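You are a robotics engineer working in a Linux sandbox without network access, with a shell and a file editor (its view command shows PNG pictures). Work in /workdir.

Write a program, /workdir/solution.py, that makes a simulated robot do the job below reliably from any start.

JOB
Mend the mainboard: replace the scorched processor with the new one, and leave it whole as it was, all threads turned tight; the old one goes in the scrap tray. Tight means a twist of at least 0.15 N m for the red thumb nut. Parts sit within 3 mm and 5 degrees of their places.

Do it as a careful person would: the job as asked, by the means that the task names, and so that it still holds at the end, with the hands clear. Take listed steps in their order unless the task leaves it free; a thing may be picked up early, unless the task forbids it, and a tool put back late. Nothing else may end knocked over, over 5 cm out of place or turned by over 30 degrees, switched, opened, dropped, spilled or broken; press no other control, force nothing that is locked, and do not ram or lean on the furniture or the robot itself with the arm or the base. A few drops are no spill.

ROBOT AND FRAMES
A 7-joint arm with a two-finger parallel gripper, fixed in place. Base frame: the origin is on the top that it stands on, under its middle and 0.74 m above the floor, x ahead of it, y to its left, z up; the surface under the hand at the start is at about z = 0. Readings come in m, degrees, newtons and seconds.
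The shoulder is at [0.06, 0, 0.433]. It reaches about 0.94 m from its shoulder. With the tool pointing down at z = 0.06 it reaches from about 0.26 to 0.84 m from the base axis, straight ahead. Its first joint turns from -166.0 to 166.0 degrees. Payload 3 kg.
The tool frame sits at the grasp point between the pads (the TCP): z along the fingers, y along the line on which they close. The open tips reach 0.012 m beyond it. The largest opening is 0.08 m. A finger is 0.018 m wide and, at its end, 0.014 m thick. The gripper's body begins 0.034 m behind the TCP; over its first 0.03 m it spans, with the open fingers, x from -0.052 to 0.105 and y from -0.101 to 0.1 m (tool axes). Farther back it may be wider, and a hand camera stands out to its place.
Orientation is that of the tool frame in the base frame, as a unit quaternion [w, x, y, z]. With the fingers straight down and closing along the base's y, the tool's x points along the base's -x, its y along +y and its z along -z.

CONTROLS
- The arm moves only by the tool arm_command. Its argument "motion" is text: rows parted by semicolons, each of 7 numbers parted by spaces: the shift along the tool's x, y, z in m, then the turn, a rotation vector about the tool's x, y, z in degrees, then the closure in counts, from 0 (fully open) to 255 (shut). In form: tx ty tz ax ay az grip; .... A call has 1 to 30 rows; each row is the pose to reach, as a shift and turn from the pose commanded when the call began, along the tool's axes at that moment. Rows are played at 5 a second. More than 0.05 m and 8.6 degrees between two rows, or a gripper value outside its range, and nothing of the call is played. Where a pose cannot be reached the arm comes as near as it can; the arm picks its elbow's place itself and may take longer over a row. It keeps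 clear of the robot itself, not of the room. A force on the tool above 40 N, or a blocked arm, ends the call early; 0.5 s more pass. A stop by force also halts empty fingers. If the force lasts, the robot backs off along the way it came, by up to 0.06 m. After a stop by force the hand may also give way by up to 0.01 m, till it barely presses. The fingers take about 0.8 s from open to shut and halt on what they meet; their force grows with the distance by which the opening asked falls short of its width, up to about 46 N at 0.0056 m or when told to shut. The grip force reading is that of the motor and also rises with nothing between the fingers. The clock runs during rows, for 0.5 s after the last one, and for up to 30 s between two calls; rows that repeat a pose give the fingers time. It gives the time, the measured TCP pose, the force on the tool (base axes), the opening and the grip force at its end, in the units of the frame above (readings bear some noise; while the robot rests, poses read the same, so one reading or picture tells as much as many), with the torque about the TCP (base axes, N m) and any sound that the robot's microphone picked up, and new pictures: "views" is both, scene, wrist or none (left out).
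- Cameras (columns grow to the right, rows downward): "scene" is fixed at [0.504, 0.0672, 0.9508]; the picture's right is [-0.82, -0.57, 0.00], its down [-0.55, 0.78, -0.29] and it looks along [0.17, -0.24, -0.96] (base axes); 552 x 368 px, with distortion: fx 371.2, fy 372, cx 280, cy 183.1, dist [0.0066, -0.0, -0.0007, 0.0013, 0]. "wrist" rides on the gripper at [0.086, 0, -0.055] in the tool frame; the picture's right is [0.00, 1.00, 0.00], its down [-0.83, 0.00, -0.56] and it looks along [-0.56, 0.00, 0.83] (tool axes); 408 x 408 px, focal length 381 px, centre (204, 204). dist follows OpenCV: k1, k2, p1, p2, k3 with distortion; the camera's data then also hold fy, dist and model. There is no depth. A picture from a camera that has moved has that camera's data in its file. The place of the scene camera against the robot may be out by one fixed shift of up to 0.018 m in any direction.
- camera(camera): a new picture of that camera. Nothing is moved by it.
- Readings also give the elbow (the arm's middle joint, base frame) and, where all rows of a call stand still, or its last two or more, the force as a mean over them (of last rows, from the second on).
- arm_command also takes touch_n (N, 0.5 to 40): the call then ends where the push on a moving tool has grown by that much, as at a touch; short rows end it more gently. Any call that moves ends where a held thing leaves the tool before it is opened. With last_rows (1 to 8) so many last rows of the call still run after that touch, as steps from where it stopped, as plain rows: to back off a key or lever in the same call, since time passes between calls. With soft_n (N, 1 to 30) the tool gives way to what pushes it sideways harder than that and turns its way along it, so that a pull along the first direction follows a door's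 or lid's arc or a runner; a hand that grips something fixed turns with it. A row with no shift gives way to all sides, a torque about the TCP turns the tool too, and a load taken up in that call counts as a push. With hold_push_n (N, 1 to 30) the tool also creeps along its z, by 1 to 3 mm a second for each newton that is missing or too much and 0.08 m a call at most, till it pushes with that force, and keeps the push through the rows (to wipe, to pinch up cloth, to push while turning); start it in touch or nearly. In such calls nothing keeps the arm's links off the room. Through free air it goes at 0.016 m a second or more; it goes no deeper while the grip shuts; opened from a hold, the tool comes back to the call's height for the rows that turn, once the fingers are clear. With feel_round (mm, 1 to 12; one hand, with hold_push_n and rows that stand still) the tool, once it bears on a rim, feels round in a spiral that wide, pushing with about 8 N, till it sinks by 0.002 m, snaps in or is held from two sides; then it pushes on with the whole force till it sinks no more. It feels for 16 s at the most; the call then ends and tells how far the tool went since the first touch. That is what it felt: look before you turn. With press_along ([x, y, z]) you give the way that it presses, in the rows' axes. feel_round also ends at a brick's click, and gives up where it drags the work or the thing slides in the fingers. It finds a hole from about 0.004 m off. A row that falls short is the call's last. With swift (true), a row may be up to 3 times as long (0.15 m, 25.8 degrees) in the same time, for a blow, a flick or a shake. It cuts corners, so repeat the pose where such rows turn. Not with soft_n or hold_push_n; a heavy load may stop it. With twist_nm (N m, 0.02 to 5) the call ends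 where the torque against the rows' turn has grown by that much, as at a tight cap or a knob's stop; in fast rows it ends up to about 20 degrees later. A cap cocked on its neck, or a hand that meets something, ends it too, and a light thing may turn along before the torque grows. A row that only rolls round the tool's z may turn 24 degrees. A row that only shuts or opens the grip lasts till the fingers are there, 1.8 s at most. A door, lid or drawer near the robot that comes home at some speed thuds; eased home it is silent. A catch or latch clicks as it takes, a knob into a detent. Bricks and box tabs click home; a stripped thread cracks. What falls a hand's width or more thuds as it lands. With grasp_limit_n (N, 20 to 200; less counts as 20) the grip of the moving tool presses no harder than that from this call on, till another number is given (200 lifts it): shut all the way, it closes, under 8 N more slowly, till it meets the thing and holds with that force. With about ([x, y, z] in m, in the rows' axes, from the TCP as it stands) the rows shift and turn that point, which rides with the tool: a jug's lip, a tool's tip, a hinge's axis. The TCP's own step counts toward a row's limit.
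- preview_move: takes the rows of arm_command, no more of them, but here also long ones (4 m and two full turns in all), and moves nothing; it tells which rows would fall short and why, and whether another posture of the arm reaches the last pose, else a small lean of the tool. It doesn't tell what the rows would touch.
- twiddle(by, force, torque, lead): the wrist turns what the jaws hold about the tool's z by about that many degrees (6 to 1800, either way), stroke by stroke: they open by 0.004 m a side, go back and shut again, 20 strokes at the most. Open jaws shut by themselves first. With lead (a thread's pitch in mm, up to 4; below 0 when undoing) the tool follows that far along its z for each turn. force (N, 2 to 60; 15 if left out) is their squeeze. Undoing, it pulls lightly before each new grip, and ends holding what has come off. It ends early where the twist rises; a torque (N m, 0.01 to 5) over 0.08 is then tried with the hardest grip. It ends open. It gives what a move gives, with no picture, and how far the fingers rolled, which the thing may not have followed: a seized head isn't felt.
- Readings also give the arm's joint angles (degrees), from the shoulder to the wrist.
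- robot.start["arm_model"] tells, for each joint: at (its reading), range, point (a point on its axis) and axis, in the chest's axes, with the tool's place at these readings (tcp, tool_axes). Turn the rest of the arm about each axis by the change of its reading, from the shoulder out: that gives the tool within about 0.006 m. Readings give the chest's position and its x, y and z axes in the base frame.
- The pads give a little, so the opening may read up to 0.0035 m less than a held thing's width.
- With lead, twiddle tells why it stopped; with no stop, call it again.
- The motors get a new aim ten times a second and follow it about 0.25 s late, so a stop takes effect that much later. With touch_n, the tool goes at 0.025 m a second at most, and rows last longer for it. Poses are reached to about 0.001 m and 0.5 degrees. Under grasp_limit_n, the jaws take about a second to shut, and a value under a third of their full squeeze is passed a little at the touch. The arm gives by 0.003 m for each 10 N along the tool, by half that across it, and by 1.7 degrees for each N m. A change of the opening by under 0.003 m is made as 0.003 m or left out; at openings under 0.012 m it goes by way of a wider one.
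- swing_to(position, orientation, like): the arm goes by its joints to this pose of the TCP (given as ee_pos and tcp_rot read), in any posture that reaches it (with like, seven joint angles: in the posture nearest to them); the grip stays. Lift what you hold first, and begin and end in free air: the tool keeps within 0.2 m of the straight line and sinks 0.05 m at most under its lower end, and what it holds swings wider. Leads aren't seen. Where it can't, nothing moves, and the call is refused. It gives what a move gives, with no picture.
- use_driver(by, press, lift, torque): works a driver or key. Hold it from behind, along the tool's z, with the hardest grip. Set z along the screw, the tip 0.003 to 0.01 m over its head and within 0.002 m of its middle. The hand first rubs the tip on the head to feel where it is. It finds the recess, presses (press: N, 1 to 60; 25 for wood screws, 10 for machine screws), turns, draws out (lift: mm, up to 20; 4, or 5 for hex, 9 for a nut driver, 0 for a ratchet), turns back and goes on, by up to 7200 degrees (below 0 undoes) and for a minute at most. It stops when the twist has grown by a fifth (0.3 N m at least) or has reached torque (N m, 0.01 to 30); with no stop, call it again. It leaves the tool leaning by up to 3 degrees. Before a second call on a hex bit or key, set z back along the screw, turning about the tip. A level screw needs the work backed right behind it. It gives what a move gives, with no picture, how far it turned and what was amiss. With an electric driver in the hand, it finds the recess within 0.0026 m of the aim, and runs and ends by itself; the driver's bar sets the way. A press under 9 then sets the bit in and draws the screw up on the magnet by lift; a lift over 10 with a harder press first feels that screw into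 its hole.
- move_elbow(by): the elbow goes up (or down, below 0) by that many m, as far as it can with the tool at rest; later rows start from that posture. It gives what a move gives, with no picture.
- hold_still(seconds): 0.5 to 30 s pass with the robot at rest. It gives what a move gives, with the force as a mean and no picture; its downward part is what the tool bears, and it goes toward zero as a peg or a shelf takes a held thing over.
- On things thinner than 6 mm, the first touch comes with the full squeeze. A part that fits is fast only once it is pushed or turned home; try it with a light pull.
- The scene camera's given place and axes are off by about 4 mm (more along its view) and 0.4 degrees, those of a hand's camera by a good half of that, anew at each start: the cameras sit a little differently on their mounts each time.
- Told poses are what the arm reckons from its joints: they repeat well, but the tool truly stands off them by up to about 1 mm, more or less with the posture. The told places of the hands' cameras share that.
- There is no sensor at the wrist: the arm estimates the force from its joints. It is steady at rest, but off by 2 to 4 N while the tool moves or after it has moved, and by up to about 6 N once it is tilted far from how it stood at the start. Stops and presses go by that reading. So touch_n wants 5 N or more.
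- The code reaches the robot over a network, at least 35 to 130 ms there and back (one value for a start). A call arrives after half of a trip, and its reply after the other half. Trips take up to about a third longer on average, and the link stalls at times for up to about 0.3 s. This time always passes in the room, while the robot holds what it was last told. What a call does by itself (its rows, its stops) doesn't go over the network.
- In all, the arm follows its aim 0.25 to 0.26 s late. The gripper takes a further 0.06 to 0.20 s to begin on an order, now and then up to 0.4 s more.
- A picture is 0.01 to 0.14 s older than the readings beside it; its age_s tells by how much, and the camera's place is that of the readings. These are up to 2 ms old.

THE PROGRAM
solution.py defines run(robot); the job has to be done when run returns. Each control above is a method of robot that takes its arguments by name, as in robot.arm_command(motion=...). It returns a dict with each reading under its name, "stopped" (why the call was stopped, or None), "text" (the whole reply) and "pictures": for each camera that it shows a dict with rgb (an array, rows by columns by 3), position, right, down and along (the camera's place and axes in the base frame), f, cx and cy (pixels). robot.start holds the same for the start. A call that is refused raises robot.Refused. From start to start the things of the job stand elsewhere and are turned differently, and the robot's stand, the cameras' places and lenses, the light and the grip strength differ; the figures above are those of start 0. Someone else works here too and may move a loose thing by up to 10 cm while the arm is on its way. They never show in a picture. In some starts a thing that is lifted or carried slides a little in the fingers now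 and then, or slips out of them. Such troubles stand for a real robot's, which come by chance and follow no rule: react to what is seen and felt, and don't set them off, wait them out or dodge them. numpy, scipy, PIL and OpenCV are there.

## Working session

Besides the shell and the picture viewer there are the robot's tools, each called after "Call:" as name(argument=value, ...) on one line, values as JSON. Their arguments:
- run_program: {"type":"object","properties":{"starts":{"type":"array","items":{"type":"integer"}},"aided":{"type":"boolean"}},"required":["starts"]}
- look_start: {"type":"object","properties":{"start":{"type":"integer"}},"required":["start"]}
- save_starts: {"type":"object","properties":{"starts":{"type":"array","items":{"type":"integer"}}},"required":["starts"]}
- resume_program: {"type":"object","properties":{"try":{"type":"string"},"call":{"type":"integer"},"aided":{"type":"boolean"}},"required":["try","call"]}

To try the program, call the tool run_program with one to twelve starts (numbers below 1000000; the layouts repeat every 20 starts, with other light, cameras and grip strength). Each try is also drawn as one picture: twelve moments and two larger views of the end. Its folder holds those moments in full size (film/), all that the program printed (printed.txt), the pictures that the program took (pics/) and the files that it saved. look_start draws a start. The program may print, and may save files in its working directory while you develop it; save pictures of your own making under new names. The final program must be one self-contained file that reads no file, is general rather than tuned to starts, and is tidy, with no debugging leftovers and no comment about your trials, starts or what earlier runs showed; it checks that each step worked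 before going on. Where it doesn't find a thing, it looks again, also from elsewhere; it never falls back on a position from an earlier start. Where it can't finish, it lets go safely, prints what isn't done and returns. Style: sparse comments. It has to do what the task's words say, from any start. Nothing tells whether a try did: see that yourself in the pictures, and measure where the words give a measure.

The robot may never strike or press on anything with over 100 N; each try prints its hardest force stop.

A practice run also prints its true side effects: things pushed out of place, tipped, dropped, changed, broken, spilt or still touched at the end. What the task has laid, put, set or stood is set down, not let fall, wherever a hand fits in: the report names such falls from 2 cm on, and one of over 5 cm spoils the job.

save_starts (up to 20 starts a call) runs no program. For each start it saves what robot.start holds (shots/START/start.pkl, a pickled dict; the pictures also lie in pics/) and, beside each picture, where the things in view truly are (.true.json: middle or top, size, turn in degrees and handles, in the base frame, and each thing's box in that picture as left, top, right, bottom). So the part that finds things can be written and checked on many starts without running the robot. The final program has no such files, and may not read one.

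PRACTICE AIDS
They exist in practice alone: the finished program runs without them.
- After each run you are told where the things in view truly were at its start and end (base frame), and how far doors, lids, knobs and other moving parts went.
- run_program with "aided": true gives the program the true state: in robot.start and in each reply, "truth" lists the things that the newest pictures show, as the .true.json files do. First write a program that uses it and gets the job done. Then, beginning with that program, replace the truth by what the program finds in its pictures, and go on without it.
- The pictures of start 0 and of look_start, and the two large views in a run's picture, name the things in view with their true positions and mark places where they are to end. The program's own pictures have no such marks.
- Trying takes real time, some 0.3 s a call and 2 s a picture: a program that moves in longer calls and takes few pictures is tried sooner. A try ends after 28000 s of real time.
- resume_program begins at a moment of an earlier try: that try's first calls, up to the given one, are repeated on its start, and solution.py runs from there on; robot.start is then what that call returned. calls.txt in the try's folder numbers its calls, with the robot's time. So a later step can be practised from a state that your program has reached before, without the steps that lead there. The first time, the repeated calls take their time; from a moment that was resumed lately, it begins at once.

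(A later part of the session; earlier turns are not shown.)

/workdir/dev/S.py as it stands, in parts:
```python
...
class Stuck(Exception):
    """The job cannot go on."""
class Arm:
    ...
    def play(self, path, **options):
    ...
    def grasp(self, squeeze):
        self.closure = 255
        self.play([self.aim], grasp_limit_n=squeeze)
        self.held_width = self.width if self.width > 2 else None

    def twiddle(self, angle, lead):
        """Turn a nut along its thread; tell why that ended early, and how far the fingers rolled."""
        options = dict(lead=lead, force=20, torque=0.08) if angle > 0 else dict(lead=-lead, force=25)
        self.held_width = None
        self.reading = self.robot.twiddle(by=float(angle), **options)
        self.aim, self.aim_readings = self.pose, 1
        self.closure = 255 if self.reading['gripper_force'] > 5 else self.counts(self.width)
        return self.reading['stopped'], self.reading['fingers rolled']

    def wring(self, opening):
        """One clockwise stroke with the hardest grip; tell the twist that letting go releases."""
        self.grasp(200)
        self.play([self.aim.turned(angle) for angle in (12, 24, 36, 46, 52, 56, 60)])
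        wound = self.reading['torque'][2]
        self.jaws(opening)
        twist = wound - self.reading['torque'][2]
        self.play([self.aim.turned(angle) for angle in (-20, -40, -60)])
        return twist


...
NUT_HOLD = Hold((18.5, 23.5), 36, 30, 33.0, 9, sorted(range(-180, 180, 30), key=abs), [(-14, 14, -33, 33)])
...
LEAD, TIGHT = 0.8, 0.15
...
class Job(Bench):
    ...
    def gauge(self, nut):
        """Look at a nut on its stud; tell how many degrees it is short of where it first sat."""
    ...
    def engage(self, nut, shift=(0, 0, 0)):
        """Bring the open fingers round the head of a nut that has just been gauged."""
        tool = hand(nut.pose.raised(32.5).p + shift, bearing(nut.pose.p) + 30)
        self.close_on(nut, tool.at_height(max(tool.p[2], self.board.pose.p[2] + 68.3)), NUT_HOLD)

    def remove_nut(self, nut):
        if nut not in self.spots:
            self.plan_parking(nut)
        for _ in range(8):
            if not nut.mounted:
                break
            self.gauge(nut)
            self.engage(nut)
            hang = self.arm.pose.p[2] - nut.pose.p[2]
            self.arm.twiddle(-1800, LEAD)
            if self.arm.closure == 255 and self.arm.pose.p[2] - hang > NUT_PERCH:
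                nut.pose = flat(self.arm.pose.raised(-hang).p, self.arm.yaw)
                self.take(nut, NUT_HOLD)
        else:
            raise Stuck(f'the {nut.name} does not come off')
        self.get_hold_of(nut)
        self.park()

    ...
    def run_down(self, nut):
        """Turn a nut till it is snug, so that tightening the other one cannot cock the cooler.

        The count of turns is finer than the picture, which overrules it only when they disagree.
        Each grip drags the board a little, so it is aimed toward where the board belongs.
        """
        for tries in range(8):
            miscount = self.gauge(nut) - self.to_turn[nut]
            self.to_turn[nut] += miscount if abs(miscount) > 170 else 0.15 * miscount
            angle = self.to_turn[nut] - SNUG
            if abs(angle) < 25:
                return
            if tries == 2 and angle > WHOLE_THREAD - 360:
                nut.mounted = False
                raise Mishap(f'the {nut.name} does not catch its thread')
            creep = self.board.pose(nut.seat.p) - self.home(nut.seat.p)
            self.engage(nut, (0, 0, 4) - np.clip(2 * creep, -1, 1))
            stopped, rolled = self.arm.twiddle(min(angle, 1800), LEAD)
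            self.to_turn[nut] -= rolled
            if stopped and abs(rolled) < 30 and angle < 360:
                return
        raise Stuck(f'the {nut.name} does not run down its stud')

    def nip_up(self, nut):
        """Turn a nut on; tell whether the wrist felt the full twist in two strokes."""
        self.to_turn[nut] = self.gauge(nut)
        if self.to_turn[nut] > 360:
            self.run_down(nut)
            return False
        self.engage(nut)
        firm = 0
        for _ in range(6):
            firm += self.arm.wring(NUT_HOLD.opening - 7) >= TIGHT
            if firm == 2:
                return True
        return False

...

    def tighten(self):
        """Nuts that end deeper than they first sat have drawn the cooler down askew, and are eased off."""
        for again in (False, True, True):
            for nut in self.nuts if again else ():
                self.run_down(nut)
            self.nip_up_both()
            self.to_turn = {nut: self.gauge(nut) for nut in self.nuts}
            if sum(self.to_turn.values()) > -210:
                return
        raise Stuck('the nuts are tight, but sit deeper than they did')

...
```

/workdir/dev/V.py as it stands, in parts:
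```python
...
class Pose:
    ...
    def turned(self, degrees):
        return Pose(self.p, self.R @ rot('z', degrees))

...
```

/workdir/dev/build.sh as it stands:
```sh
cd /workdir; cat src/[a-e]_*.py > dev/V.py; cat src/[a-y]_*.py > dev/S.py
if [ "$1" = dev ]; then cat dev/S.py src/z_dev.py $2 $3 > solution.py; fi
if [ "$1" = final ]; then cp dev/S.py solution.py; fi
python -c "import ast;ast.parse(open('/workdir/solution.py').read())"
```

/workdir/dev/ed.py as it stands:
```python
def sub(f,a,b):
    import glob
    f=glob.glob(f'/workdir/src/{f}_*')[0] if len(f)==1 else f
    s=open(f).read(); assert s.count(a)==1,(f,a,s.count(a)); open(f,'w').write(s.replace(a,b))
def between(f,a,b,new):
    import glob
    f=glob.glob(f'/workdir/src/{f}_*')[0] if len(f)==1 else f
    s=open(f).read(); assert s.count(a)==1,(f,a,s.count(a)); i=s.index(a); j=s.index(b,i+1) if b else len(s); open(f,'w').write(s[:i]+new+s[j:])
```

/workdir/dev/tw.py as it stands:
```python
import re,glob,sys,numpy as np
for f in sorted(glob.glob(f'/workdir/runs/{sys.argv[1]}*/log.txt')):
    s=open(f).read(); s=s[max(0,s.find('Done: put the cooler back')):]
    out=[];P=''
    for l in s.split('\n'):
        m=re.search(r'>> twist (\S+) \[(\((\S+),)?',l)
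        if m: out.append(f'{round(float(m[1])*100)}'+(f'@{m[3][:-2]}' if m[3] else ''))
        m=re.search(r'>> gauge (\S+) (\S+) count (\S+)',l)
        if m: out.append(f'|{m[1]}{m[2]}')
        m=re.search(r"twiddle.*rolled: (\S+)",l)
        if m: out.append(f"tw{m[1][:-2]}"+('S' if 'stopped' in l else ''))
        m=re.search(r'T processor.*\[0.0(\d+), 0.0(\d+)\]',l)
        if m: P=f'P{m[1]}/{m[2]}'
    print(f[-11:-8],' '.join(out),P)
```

```bash
cd /workdir; cat src/h_bench.py
```

```text
# ---------------------------------------------------------------- keeping track of things

CHIP_SEAT, COOLER_SEAT, NUT_SEAT, NUT_PERCH = 21.7, 26.7, 31.7, 36.0
TRAY_FLOOR, STAND_TOP, TALLEST_LOOSE = 4.0, 15.0, 38.0
NUT_HEAD, NUT_LEAN = (0, 0, 31.5), 82
OVERHEAD, WORK_RADIUS = 300, 220

# The levels and leans at which a loose thing is looked for: first the likely ones, then the others.
RESTS = {TRAY: [[(0, 0)]],
         CHIP: [[(STAND_TOP, 0)], [(15, 20), (15, 40)]],
         COOLER: [[(0, 0)], [(COOLER_SEAT, 0), (15, 15), (18, 30)], [(30, 55)]],
         NUT: [[(0, 0), (10, NUT_LEAN), (38, 180)], [(22, 0), (50, 0), (10, 28), (18, 55), (40, 110)]]}

Hold = namedtuple('Hold', 'widths opening squeeze height slack turns footprint')
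NUT_HOLD = Hold((18.5, 23.5), 36, 30, 33.0, 9, sorted(range(-180, 180, 30), key=abs), [(-14, 14, -33, 33)])
ENDWISE_HOLD = NUT_HOLD._replace(widths=(34.5, 42), opening=50, height=18.85)
CHIP_HOLD = Hold((27, 39.5), 46, 22, 9.6, 5.5, (-90, 90), [(-20, 20, -44, 44), (-44, 44, -20, 20)])
COOLER_HOLD = Hold((49.5, 54.5), 64, 35, 20.0, 13, (0, 180),
                   [(-61, 61, -10, 10), (-27, 27, -27, 27), (-11, 11, -47, 47)])
Way = namedtuple('Way', 'tool hold drawback')


class Part:
    def __init__(self, name, model, hold=None, seat=None):
        self.name, self.model, self.hold, self.seat = name, model, hold, seat
        self.pose = None
        self.mounted = self.lost = self.astray = False


def gold_corner_first(views, pose):
    """A processor's pose, turned so that its gold corner lies toward its +x and +y."""
    corner = np.array([(12.5, 12.5, 4.9), (9, 13, 4.9), (13, 9, 4.9), (11, 11, 4.9)])
    poses = [pose.turned(turn) for turn in range(0, 360, 90)]
    gold = np.mean([[view.colours(each(corner)) @ CHANNELS[GOLD] for view in views] for each in poses], (1, 2))
    second, first = np.sort(gold)[-2:]
    if first < second + 12:
        raise Mishap('the gold corner of the processor is not to be seen')
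    return poses[gold.argmax()]


def scorched(view, pose):
    middle = view.colours(pose(lattice((-3, -3, 4.9), (3, 3, 4.9), 2)))
    corners = view.colours(pose(lattice((-12.5, -12.5, 4.9), (12.5, 12.5, 4.9), 25)))
    return np.median(middle[:, 1]) < 0.8 * np.median(corners[:, 1])


def face_down(view, pose):
    """Whether a processor shows its green underside."""
    return view.colours(pose(lattice((-12, -12, 2), (12, 12, 2), 4)), view.paint(GREEN)).mean() > 0.75


def finned(view, pose):
    """Whether stripes at the even pitch of the cooler's fins show there."""
    points = lattice((-24, -18, COOLER.top), (24, 18, COOLER.top), 1)
    shades = view.colours(pose(points)).mean(1)
    shades -= shades.mean()
    ripple = abs(shades @ np.exp(2j * np.pi * points[:, 0] / FIN_PITCH))
    return ripple > 0.3 * np.sqrt(len(points) / 2 * (shades @ shades + 1))


class Bench:
    """Where the board and its parts are, and how to see that again."""

    def __init__(self, arm):
        self.arm = arm
        self.board, self.tray = Part('mainboard', BOARD), Part('scrap tray', TRAY)
        self.cooler = Part('cooler', COOLER, COOLER_HOLD, Pose((0, 0, COOLER_SEAT)))
        self.old, self.new = (Part(name + ' processor', CHIP, CHIP_HOLD, Pose((0, 0, CHIP_SEAT)))
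                              for name in ('scorched', 'new'))
        self.nuts = [Part(name + ' nut', NUT, NUT_HOLD, Pose((x, 0, NUT_SEAT)))
                     for name, x in (('first', -50), ('second', 50))]
        self.parts = [self.cooler, self.old, self.new] + self.nuts
        self.load = self.grip = self.ground = self.home = None

    def pose_of(self, part):
        return self.arm.pose @ self.grip if part is self.load else part.pose

    def boxes(self, but):
        """The parts that may hide one from a camera."""
        return [solid for part in self.parts if part is not but and part.pose
                for solid in part.model.boxes(self.pose_of(part), 3 if part is self.load else 1)]

    def obstacles(self, but):
        return [solid for thing in self.parts + [self.board, self.tray] if thing is not but and thing.pose
                for solid in thing.model.boxes(thing.pose)]

    def set_board(self, pose):
        for part in self.parts:
            if part.mounted:
                part.pose = pose @ (self.board.pose.inv() @ part.pose if part.pose else part.seat)
        self.board.pose = pose

    def safe_height(self, poses):
        """How high the tool must be at these poses for the hand and its load to pass over everything."""
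        local = [underside(self.arm.width)]
        if self.load:
            local.append(self.grip(self.load.model.hull))
        points = np.array([pose.at_height(0)(np.vstack(local)) for pose in poses])
        tops = np.maximum(skyline(self.obstacles(self.load), points, 6) + 10, TALLEST_LOOSE + 5)
        return (tops - points[..., 2]).max()

    def in_the_clear(self, tool):
        return not self.ground or self.ground.danger(tool(underside(self.arm.width))) < tool.p[2] / 3

    def travel(self, target):
        """Go there no higher than need be, so that a load that slips has no long fall."""
        stride = 25 if self.load else 40
        way = [self.arm.aim, *map(reachable, self.arm.route(target, stride)[:-1]), target]
        floor = [0] + [self.safe_height([a] + straight(a, b, 10)) for a, b in zip(way, way[1:])] + [0]
        way = [pose.at_height(max(pose.p[2], *floor[i:i + 2])) for i, pose in enumerate(way)]
        way = [self.arm.aim, way[0]] + way + [way[-1], target, target]
        path = [pose for a, b in zip(way, way[1:]) for pose in straight(a, b, 1.1 * stride)]
        for clear, poses in groupby(path, self.in_the_clear):
            if clear:
                self.arm.follow(list(poses))
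            elif self.arm.follow(list(poses), touch_n=12):
                self.arm.rise(30)
                raise Mishap('the hand met something on its way')

    def gaze(self, point, yaw, height):
        """A picture of a point; the hand leans to keep the arm at ease, and stays near the board."""
        def aimed(pitch):
            tool = hand((0, 0, height), yaw, pitch)
            eye = tool @ self.arm.camera
            return tool.shifted(point - eye.p + eye.R[:, 2] * eye.p[2] / eye.R[2, 2])

        def strain(pitch):
            wrist = apart(aimed(pitch)((0, 0, -210)), 0)
            return max(REACH[0] + 0.4 * height - wrist, wrist - REACH[1], 0) + 2 * abs(pitch)

        tool = aimed(min(range(-20, 31, 5), key=strain))
        if self.board.pose:
            tool = tool.shifted(-excess(tool.p, self.board.pose.p, WORK_RADIUS))
        if height < OVERHEAD and not self.in_the_clear(tool):
            return self.gaze(point, yaw, OVERHEAD)
        self.arm.raise_elbow()
        self.travel(reachable(tool))
        return self.arm.view()

    def wide_views(self, centre, heights=(370,)):
        ahead = flat(centre * [1, 1, 0], bearing(centre))
        for height in (190, 370) if self.load else heights:
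            yield self.gaze(ahead.p, ahead.yaw, height)
        for shift, turn in (((0, 0, 0), -70), ((0, 0, 0), 90), ((-80, 0, 0), 0), ((0, 100, 0), 35),
                            ((0, -100, 0), -20), ((100, 0, 0), 0)):
            yield self.gaze(ahead(shift), ahead.yaw + turn, OVERHEAD)

    def scout(self):
        """Places where the board may be, before anything is known of it."""
        if self.arm.aim.p[2] < 360:
            self.arm.go(self.arm.aim.at_height(370))
        for heading in (None, 0, -35, 35, -70, 70):
            if heading is not None:
                self.arm.go(hand(flat((0, 0, 370), heading)((380, 0, 0)), heading))
            for camera in ('scene', 'wrist'):
                for match in search(self.arm.view(camera), BOARD, count=5):
                    if match.score > LIKELY and apart(match.pose.p, 0) < REACH[1] + 30:
                        yield match.pose.p

    def survey(self):
        """Find the board, and learn from it how the camera sits on the hand."""
        for place in self.scout():
            matches = search(next(self.wide_views(place)), BOARD, count=2)
            if matches and matches[0].score > SURE:
                break
        else:
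            raise Stuck('the mainboard is nowhere to be seen')
        for part in self.parts:
            part.mounted = part is not self.new
        self.set_board(matches[0].pose)
        views = [matches[0].fits[0].view]
        for turn, height in ((115, 120), (35, 140), (-45, 110), (-120, 140)):
            self.travel(hand(self.board.pose.raised(height).p, bearing(place) + WRIST_MIDDLE + turn))
            views.append(self.arm.view())
        for _ in range(2):
            matches = [hunt([view], BOARD, self.board.pose, (5, 5, 5, 1, 1, 2), self.boxes(self.board))
                       for view in views]
            fits = [match.fits[0] for match in matches if match.score > CERTAIN]
            if len(fits) < 4:
                raise Mishap('the board was not seen from all sides')
            mount, pose = solve_mount(fits)
            self.set_board(flat(pose.p, pose.yaw))
            for view in views:
                view.remount(mount)
        if any(apart(fit.pose.p, pose.p) > 1.5 for fit in fits[1:]):
            raise Mishap('the pictures of the board do not agree')
        self.arm.mount, self.home = mount, self.board.pose

    def watch_board(self, view):
        """Measure the board in a picture; tell whether it still is about where it was."""
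        before = self.board.pose
        match = hunt([view], BOARD, before, (3, 3, 0, 0, 0, 2), self.boxes(self.board))
        if match.score > SURE:
            self.set_board(flat(match.pose.p, match.pose.yaw))
            return apart(match.pose.p, before.p) < 6
        for wide in self.wide_views(before.p):
            for match in search(wide, BOARD, before.p[2], boxes=self.boxes(self.board), count=3):
                if match.score > SURE:
                    self.home = match.pose.at_height(before.p[2])
                    self.set_board(self.home)
                    return False
        raise Stuck('the mainboard is nowhere to be seen')

    def over_board(self, tool):
        """Bring the tool to a pose in the board's frame, and measure the board from there."""
        for _ in range(4):
            self.travel(self.board.pose @ tool)
            view = self.arm.view()
            if self.watch_board(view):
                return view
            tool = tool.raised(15)
        raise Mishap('the board could not be measured')

    def seated(self, part, view):
        """Whether a part sits in its seat, the right way round; if not, it counts as lost."""
        seat = self.board.pose @ part.seat
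        match = track([view], part.model, seat, (2, 2, 1, 2, 2, 2), self.boxes(part), 5)
        known = match.score > LIKELY and match.pose.tilt < 3 and self.identify(part, match)
        off = seat.step_to(part.pose)
        part.mounted = known and np.linalg.norm(off[:3]) < 2.2 and abs(off[5]) < 3
        part.lost = not part.mounted
        if part.mounted:
            part.pose = seat
        return part.mounted

    def candidates(self, part, view):
        """What may be the part in a picture, leaving out its twin where that is known to be."""
        model, matches = part.model, []
        twins = [self.pose_of(other)(model.middle) for other in self.parts
                 if other is not part and other.model is model and other.pose]
        for rests in RESTS[model]:
            matches += [match for level, lean in rests for match in search(view, model, level, lean)
                        if match.score > POSSIBLE and REACH[0] - 60 < apart(match.pose.p, 0) < REACH[1] + 80
                        and all(view.gap(match.pose(model.middle), twin) > 10 for twin in twins)]
            if any(match.score > CERTAIN for match in matches):
                break
        return ranked(matches)

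    def sightings(self, part):
        """Matches that may be a loose thing, each from a wide picture and, for its height, a nearer one."""
        model = part.model
        views = self.wide_views(part.pose.p, (190, 370)) if part.pose else self.wide_views(self.board.pose.p)
        for view in views:
            matches = self.candidates(part, view)
            while matches and model is not TRAY:
                place = matches[0].pose(model.middle)
                alike = [view.gap(match.pose(model.middle), place) < model.radius + 5 for match in matches]
                turn = -60 if wrist_turn(place, view.tool.yaw) > -80 else 60
                side = self.gaze(place, view.tool.yaw + turn, 150)
                yield best(cross_bearing(match, side, model, self.boxes(part)) for match in compress(matches, alike))
                matches = list(compress(matches, np.invert(alike)))
            yield from matches

    def measure(self, part, yaw_for, earlier=()):
        height = part.hold.height + 55 if part.hold else 60 if self.load else 110
        self.travel(reachable(hand(part.pose.raised(height).p, yaw_for(part.pose))))
        freedom = LOOSE if earlier or part.pose.tilt > 1 else (4, 4, 0, 0, 0, 4)
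        match = hunt([*earlier, self.arm.view()], part.model, part.pose, freedom, self.boxes(part))
        return match.fits[-1].score > SURE and self.identify(part, match)

    def convincing(self, part, sighting):
        """Print may pass for a part, so more is asked of a sighting in an unlikely place."""
        pose, last = sighting.pose, sighting.fits[-1]
        if part is self.cooler and apart(pose.p, part.pose.p) > 50 and not finned(last.view, pose):
            return False
        return last.score > (CERTAIN if self.ground.danger(pose(part.model.hull)) > 30 else LIKELY)

    def locate(self, part, yaw_for):
        """Measure a loose thing from close above, the hand at the yaw that suits its pose."""
        if part.pose and not part.lost and self.measure(part, yaw_for):
            return
        last_known, part.lost, part.astray = part.pose, True, bool(part.pose)
        for sighting in self.sightings(part):
            try:
                if (self.convincing(part, sighting) and self.identify(part, sighting)
                        and self.measure(part, yaw_for, [fit.view for fit in sighting.fits[1:]])):
                    last_known, part.lost = part.pose, False
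                    return
            finally:
                part.pose = last_known
        raise Stuck(f'the {part.name} is nowhere to be seen')

    def identify(self, part, match):
        """Take a match for the part, the right way round, unless it is the other processor."""
        pose, views = match.pose, [fit.view for fit in match.fits]
        bench = self.board.pose.p[2]
        if pose.tilt < 5:
            pose = flat(pose.p, pose.yaw).at_height(bench if pose.p[2] < bench + 2 else pose.p[2])
        if pose.tilt > 170:
            pose = hand(pose.p, pose.yaw)
        if part.model is CHIP and face_down(views[-1], pose):
            pose = pose if pose.tilt > 90 else pose @ hand((0, 0, 2.2))
        elif part.model is CHIP:
            if pose.tilt > 90 or any(scorched(view, pose) for view in views) != (part is self.old):
                return False
            pose = gold_corner_first(views, pose)
        elif part is self.cooler and abs(wrap(pose.yaw - part.pose.yaw)) > 90:
            pose = pose.turned(180)
        part.pose = pose
        return True

    def watch_load(self, view):
        """Measure where the held part sits in the fingers; it may have slid or swung there.

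        One picture tells little of the distance, so the simplest change that fits it is believed.
        """
        def fit(slide, freedom, doubt):
            guess = (view.tool @ self.grip).raised(-slide)
            match = track([view], self.load.model, guess, freedom, reach=6, frame=view.tool)
            drift = apart(match.pose.p, guess.p)
            return match._replace(score=match.score - doubt - np.clip(0.1 * (drift - 1.3), 0, 0.1))

        depth = 0.05 if self.load.model is NUT else 0.4
        matches = [fit(0, (1.5, 1.5, depth, 0.1, 0.1, 1), 0)]
        if matches[0].score < 0.85:
            matches += [fit(slide, (depth, 1.5, 2, 0.1, 0.1, 1), 0.04) for slide in range(2, 17, 2)]
            matches += [fit(slide, (3, 1.5, 2, 0.3, 3, 1), 0.1) for slide in range(-4, 17, 2)]
        match = best(matches)
        if match.score > POSSIBLE:
            self.grip = view.tool.inv() @ match.pose
```

```bash
cd /workdir && cp -r src src_v8 && cd dev && python - <<'E'
from ed import *
sub('g','''    def twiddle(self, angle, lead):''','''    def twiddle(self, angle, lead, squeeze):''')
sub('g','''dict(lead=lead, force=20, torque=0.08) if angle > 0 else dict(lead=-lead, force=25)''','''dict(lead=lead, torque=0.08) if angle > 0 else dict(lead=-lead)''')
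sub('g','''twiddle(by=float(angle), **options)''','''twiddle(by=float(angle), force=squeeze, **options)''')
sub('i','''        for _ in range(8):
            if not nut.mounted:
                break
            self.gauge(nut)
''','''        for tries in range(8):
            if not nut.mounted:
                break
            stubborn = self.gauge(nut) < 360 and tries > 0
''')
sub('i','''self.arm.twiddle(-1800, LEAD)''','''self.arm.twiddle(-1800, LEAD, 60 if stubborn else 25)''')
sub('i','''self.arm.twiddle(min(angle, 1800), LEAD)''','''self.arm.twiddle(min(angle, 1800), LEAD, 20 if angle > 0 else 60)''')
E
cd .. && sh dev/build.sh dev dev/x_mode2.py && grep -n "twiddle" src/*.py
```

```text
src/g_arm.py:127:    def twiddle(self, angle, lead, squeeze):
src/g_arm.py:131:        self.reading = self.robot.twiddle(by=float(angle), force=squeeze, **options)
src/i_job.py:273:            self.arm.twiddle(-1800, LEAD, 60 if stubborn else 25)
src/i_job.py:344:            stopped, rolled = self.arm.twiddle(min(angle, 1800), LEAD, 20 if angle > 0 else 60)
```

Call:
resume_program(try="024_start217", call=260, aided=true)

```text
start 217: the program ran to its end; ended at 1594 s after 172 calls; force stops 0; side effects: none; picture: runs/029_start217/film.png
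truly, at the start (base frame, m): processor middle [0.725, -0.135, 0.018], turned 180.0 degrees; finned cooler middle [0.63, -0.303, 0.04], turned -180.0 degrees; red thumb nut middle [0.68, -0.303, 0.051], turned -180.0 degrees; red thumb nut middle [0.58, -0.303, 0.051], turned -180.0 degrees; scrap tray top [0.591, -0.126, 0.004], turned 121.0 degrees; scrap tray middle [0.591, -0.126, 0.011], turned 121.0 degrees; chip stand middle [0.725, -0.135, 0.008], turned 180.0 degrees; fuse rest middle [0.37, -0.19, 0.005], turned 180.0 degrees; mainboard middle [0.63, -0.295, 0.02], turned 180.0 degrees; white triac carton middle [0.835, -0.17, 0.009], turned -90.0 degrees; ring choke middle [0.3, -0.225, 0.007], turned 180.0 degrees
truly, at the end (base frame, m): finned cooler middle [0.624, -0.301, 0.04], turned -179.0 degrees; red thumb nut middle [0.675, -0.3, 0.051], turned 146.0 degrees; red thumb nut middle [0.575, -0.303, 0.05], turned -36.0 degrees; scorched processor middle [0.592, -0.127, 0.007], turned -59.0 degrees; scrap tray top [0.592, -0.127, 0.004], turned 121.0 degrees; mainboard middle [0.625, -0.293, 0.02], turned -178.0 degrees; scrap tray middle [0.592, -0.127, 0.011], turned 121.0 degrees; cartridge fuse middle [0.37, -0.213, 0.011], turned -180.0 degrees; chip stand middle [0.725, -0.135, 0.008], turned -180.0 degrees; leaflet middle [0.66, -0.589, 0.133], turned 180.0 degrees; fuse rest middle [0.37, -0.19, 0.005], turned 180.0 degrees; cartridge fuse middle [0.37, -0.169, 0.011], turned -180.0 degrees; orange fuse carton middle [0.835, -0.3, 0.009], turned -90.0 degrees; dimmer cover middle [0.297, -0.395, 0.041], turned 180.0 degrees; ring choke middle [0.3, -0.225, 0.007], turned 180.0 degrees; white triac carton middle [0.835, -0.17, 0.009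], turned -90.0 degrees
truly, parts that move: blue mailer right inner wall turns from 90 (shut) to 0 (open) degrees: 0 at the start, 0 to 0 on the way, 0 at the end; blue mailer right wall top turns from 90 (shut) to 0 (open) degrees: 0 at the start, 0 to 0 on the way, 0 at the end; blue mailer right back ear turns from 90 (shut) to 0 (open) degrees: 0 at the start, 0 to 0 on the way, 0 at the end; blue mailer right outer wall turns from 90 (shut) to 0 (open) degrees: -0 at the start, -0 to -0 on the way, -0 at the end
```

```bash
cd /workdir/dev && python tw.py 029; grep -n -i "twiddle\|>> gauge\|T proc\|##" ../runs/029_start217/log.txt | cut -c1-250
```

```text
217 |f40 10@-23 7@-84 7@-144 0@155 -14@95 29@37 |s228 10@-25 24@-85 27@-144 |f-385 19@37 20@35 |s53 23@158 34@141 |f-401 1@34 15@34 19@34 |f-361 |s-17 |f-366 tw-406 |f-358 tw-403 |f-323 tw-194S |f-345 tw-390 |f-359 tw-404 |f-335 tw-194S |f-336 tw-311S |f-28 tw-71 
2:## Done: exp
16:   >> gauge f 40 count 20
56:   >> gauge s 228 count 219
83:   >> gauge f -385 count 40
105:   >> gauge s 53 count 228
126:   >> gauge f -401 count -385
152:   >> gauge f -361 count -401
157:   >> gauge s -17 count 53
162:   >> gauge f -366 count -361
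166:122 t1263 tighten>twiddle {'by': -406.46765200997237, 'force': 60, 'lead': -0.8} [ 579.1 -302.7   70.1] y47.9 tl0.2 F[0.6, 0.4, 0.9] Tz-0.22 w33.8/0.0 q3,7 8,-69 fingers rolled: -406.0 | strokes: 5
175:   >> gauge f -358 count 45
179:129 t1317 tighten>twiddle {'by': -403.10957705346937, 'force': 60, 'lead': -0.8} [ 577.5 -301.3   69.6] y44.9 tl0.4 F[0.2, 0.8, 0.8] Tz-0.25 w33.5/0.1 q3,7 8,-66 fingers rolled: -403.0 | strokes: 5
189:   >> gauge f -323 count 45
193:136 t1362 tighten>twiddle {'by': -367.9674018617098, 'force': 60, 'lead': -0.8} [ 576.9 -302.7   69.7] y29.7 tl0.1 F[-0.9, 0.6, 0.0] Tz-0.17 w33.5/0.1 q3,7 5,-54 fingers rolled: -194.0 | strokes: 5 | stopped: it turns too hard, or the strokes sli
201:   >> gauge f -345 count -129
205:143 t1417 tighten>twiddle {'by': -390.4891246498656, 'force': 60, 'lead': -0.8} [ 577.3 -301.9   69.4] y31.6 tl0.5 F[-0.9, 0.6, -0.1] Tz-0.27 w33.5/0.0 q3,7 6,-56 fingers rolled: -390.0 | strokes: 5
214:   >> gauge f -359 count 45
218:150 t1471 tighten>twiddle {'by': -403.843834878569, 'force': 60, 'lead': -0.8} [ 577.4 -300.9   70. ] y45.5 tl0.5 F[-0.7, 0.4, 1.4] Tz-0.24 w32.8/0.0 q3,7 8,-66 fingers rolled: -404.0 | strokes: 5
228:   >> gauge f -335 count 45
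232:157 t1517 tighten>twiddle {'by': -379.72867820489967, 'force': 60, 'lead': -0.8} [ 576.2 -303.7   69.4] y30.1 tl0.1 F[-1.2, 0.0, 0.7] Tz-0.11 w33.8/0.2 q3,7 5,-54 fingers rolled: -194.0 | strokes: 5 | stopped: it turns too hard, or the strokes sl
242:   >> gauge f -336 count -141
246:164 t1565 tighten>twiddle {'by': -381.32373547020063, 'force': 60, 'lead': -0.8} [ 575.5 -302.7   68.9] y87.2 tl0.3 F[-1.0, -0.1, 0.4] Tz-0.16 w33.7/0.1 q3,7 15,-100 fingers rolled: -311.0 | strokes: 5 | stopped: it turns too hard, or the strokes
256:   >> gauge f -28 count -25
260:171 t1591 tighten>twiddle {'by': -70.77313686894915, 'force': 60, 'lead': -0.8} [ 576.3 -301.    69.3] y72.5 tl0.2 F[0.5, 0.5, 0.0] Tz-0.18 w33.8/0.0 q3,7 13,-87 fingers rolled: -71.0 | strokes: 3
261:## Stopped: the first nut does not run down its stud. Not done: tighten
```

```bash
cd /workdir/dev && python - <<'E'
from ed import *
sub('g','''    def wring(self, opening):
        """One clockwise stroke with the hardest grip; tell the twist that letting go releases."""
        self.grasp(200)
        self.play([self.aim.turned(angle) for angle in (12, 24, 36, 46, 52, 56, 60)])''','''    def wring(self, opening, way=1):
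        """One stroke, clockwise or back, with the hardest grip; tell the twist that letting go releases."""
        self.grasp(200)
        self.play([self.aim.turned(way * angle) for angle in (12, 24, 36, 46, 52, 56, 60)])''')
sub('g','''        twist = wound - self.reading['torque'][2]
        self.play([self.aim.turned(angle) for angle in (-20, -40, -60)])''','''        twist = way * (wound - self.reading['torque'][2])
        self.play([self.aim.turned(way * angle) for angle in (-20, -40, -60)])''')
sub('i','''    def tighten(self):''','''    def ease_off_both(self):
        for nut in self.nuts:
            self.to_turn[nut] = self.gauge(nut)
            self.engage(nut)
            for _ in range(3):
                self.to_turn[nut] += 60 * (self.arm.wring(NUT_HOLD.opening - 7, -1) < TIGHT)
        for nut in self.nuts:
            self.run_down(nut)

    def tighten(self):''')
sub('i','''            for nut in self.nuts if again else ():
                self.run_down(nut)
''','''            if again:
                self.ease_off_both()
''')
sub('i','''        raise Stuck(f'the {nut.name} does not run down its stud')''','''        if self.to_turn[nut] > 360:
            raise Stuck(f'the {nut.name} does not run down its stud')''')
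E
cd .. && sh dev/build.sh dev dev/x_mode2.py
```

```text
(no output)
```

Call:
resume_program(try="024_start217", call=260, aided=true)

```text
start 217: the program ran to its end; ended at 1449 s after 254 calls; force stops 0; side effects: none; picture: runs/030_start217/film.png
truly, at the start (base frame, m): processor middle [0.725, -0.135, 0.018], turned 180.0 degrees; finned cooler middle [0.63, -0.303, 0.04], turned -180.0 degrees; red thumb nut middle [0.68, -0.303, 0.051], turned -180.0 degrees; red thumb nut middle [0.58, -0.303, 0.051], turned -180.0 degrees; scrap tray top [0.591, -0.126, 0.004], turned 121.0 degrees; scrap tray middle [0.591, -0.126, 0.011], turned 121.0 degrees; chip stand middle [0.725, -0.135, 0.008], turned 180.0 degrees; fuse rest middle [0.37, -0.19, 0.005], turned 180.0 degrees; mainboard middle [0.63, -0.295, 0.02], turned 180.0 degrees; white triac carton middle [0.835, -0.17, 0.009], turned -90.0 degrees; ring choke middle [0.3, -0.225, 0.007], turned 180.0 degrees
truly, at the end (base frame, m): finned cooler middle [0.628, -0.299, 0.04], turned 179.0 degrees; red thumb nut middle [0.679, -0.301, 0.051], turned 142.0 degrees; red thumb nut middle [0.579, -0.299, 0.05], turned -49.0 degrees; scorched processor middle [0.592, -0.127, 0.007], turned -59.0 degrees; scrap tray top [0.592, -0.127, 0.004], turned 121.0 degrees; mainboard middle [0.629, -0.292, 0.02], turned 179.0 degrees; orange fuse carton middle [0.835, -0.3, 0.009], turned -90.0 degrees; chip stand middle [0.725, -0.135, 0.008], turned -180.0 degrees; scrap tray middle [0.592, -0.127, 0.011], turned 121.0 degrees; white triac carton middle [0.835, -0.17, 0.009], turned -90.0 degrees; leaflet middle [0.66, -0.589, 0.133], turned 180.0 degrees; blue mailer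 right inner wall middle [0.929, -0.209, 0.002], turned to 0.0 degrees (shut 90.0, open 0.0); blue mailer right wall top middle [0.962, -0.209, 0.002], turned to 0.0 degrees (shut 90.0, open 0.0); cartridge fuse middle [0.37, -0.213, 0.011], turned -180.0 degrees; fuse rest middle [0.37, -0.19, 0.005], turned 180.0 degrees; blue mailer right back ear middle [1.005, -0.295, 0.002], turned to 0.0 degrees (shut 90.0, open 0.0)
truly, parts that move: blue mailer right inner wall turns from 90 (shut) to 0 (open) degrees: 0 at the start, 0 to 0 on the way, 0 at the end; blue mailer right wall top turns from 90 (shut) to 0 (open) degrees: 0 at the start, 0 to 0 on the way, 0 at the end; blue mailer right back ear turns from 90 (shut) to 0 (open) degrees: 0 at the start, 0 to 0 on the way, 0 at the end; blue mailer right outer wall turns from 90 (shut) to 0 (open) degrees: -0 at the start, -0 to -0 on the way, -0 at the end
```

```bash
cd /workdir/dev && python tw.py 030; grep -n -i "twiddle\|>> gauge\|T proc\|##" ../runs/030_start217/log.txt | cut -c1-250
```

```text
217 |f8 18@-23 -2@-83 4@-144 -17@156 8@96 34@37 |s217 11@-24 9@-84 34@-143 23@158 |f-376 7@39 3@39 19@38 9@37 17@37 |s-43 41@141 35@141 |f-339 |s-47 |f-349 17@37 15@38 26@39 |s-20 6@-160 14@-101 12@-41 |f-377 tw-398 |f30 |s216 tw124 |s90 |f72 2@21 21@-32 30@-47 |s71 26@151 17@144 |f-30 31@-48 17@-49 |s70 30@143 6@142 18@142 |f-25 |s49 
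2:## Done: exp
16:   >> gauge f 8 count 20
56:   >> gauge s 217 count 219
89:   >> gauge f -376 count 8
125:   >> gauge s -43 count 217
146:   >> gauge f -339 count -376
151:   >> gauge s -47 count -43
156:   >> gauge f -349 count -339
182:   >> gauge s -20 count -47
209:   >> gauge f -377 count -349
213:163 t1311 tighten>ease_off_both>twiddle {'by': -398.49995631286527, 'force': 60, 'lead': -0.8} [ 579.6 -299.5   68.7] y40.4 tl0.2 F[-0.6, 0.9, 0.2] Tz-0.26 w32.9/0.1 q3,7 6,-62 fingers rolled: -398.0 | strokes: 5
223:   >> gauge f 30 count 45
228:   >> gauge s 216 count 160
232:172 t1342 tighten>ease_off_both>twiddle {'by': 123.61852922133116, 'force': 20, 'lead': 0.8, 'torque': 0.08} [ 678.9 -301.3   68.4] y-116.1 tl0.3 F[1.1, 1.2, 1.0] Tz-0.18 w33.1/0.0 q3,7 -21,75 fingers rolled: 124.0 | strokes: 4
239:   >> gauge s 90 count 45
244:   >> gauge f 72 count 42
270:   >> gauge s 71 count 51
291:   >> gauge f -30 count 72
311:   >> gauge s 70 count 71
337:   >> gauge f -25 count -30
342:   >> gauge s 49 count 70
343:## Done: tighten
```

```bash
cd /workdir/dev && python - <<'E'
from ed import *
sub('i','''    def ease_off_both(self):
        for nut in self.nuts:
''','''    def ease_off_both(self):
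        """The higher nut gives way first, and takes the strain off the other."""
        for nut in sorted(self.nuts, key=self.to_turn.get, reverse=True):
''')
sub('i','''LEAD, 20 if angle > 0 else 60)''','''LEAD, 20)''')
E
cd .. && sh dev/build.sh dev && awk 'length>120' dev/S.py; wc -l dev/S.py
```

```text
1607 dev/S.py
```

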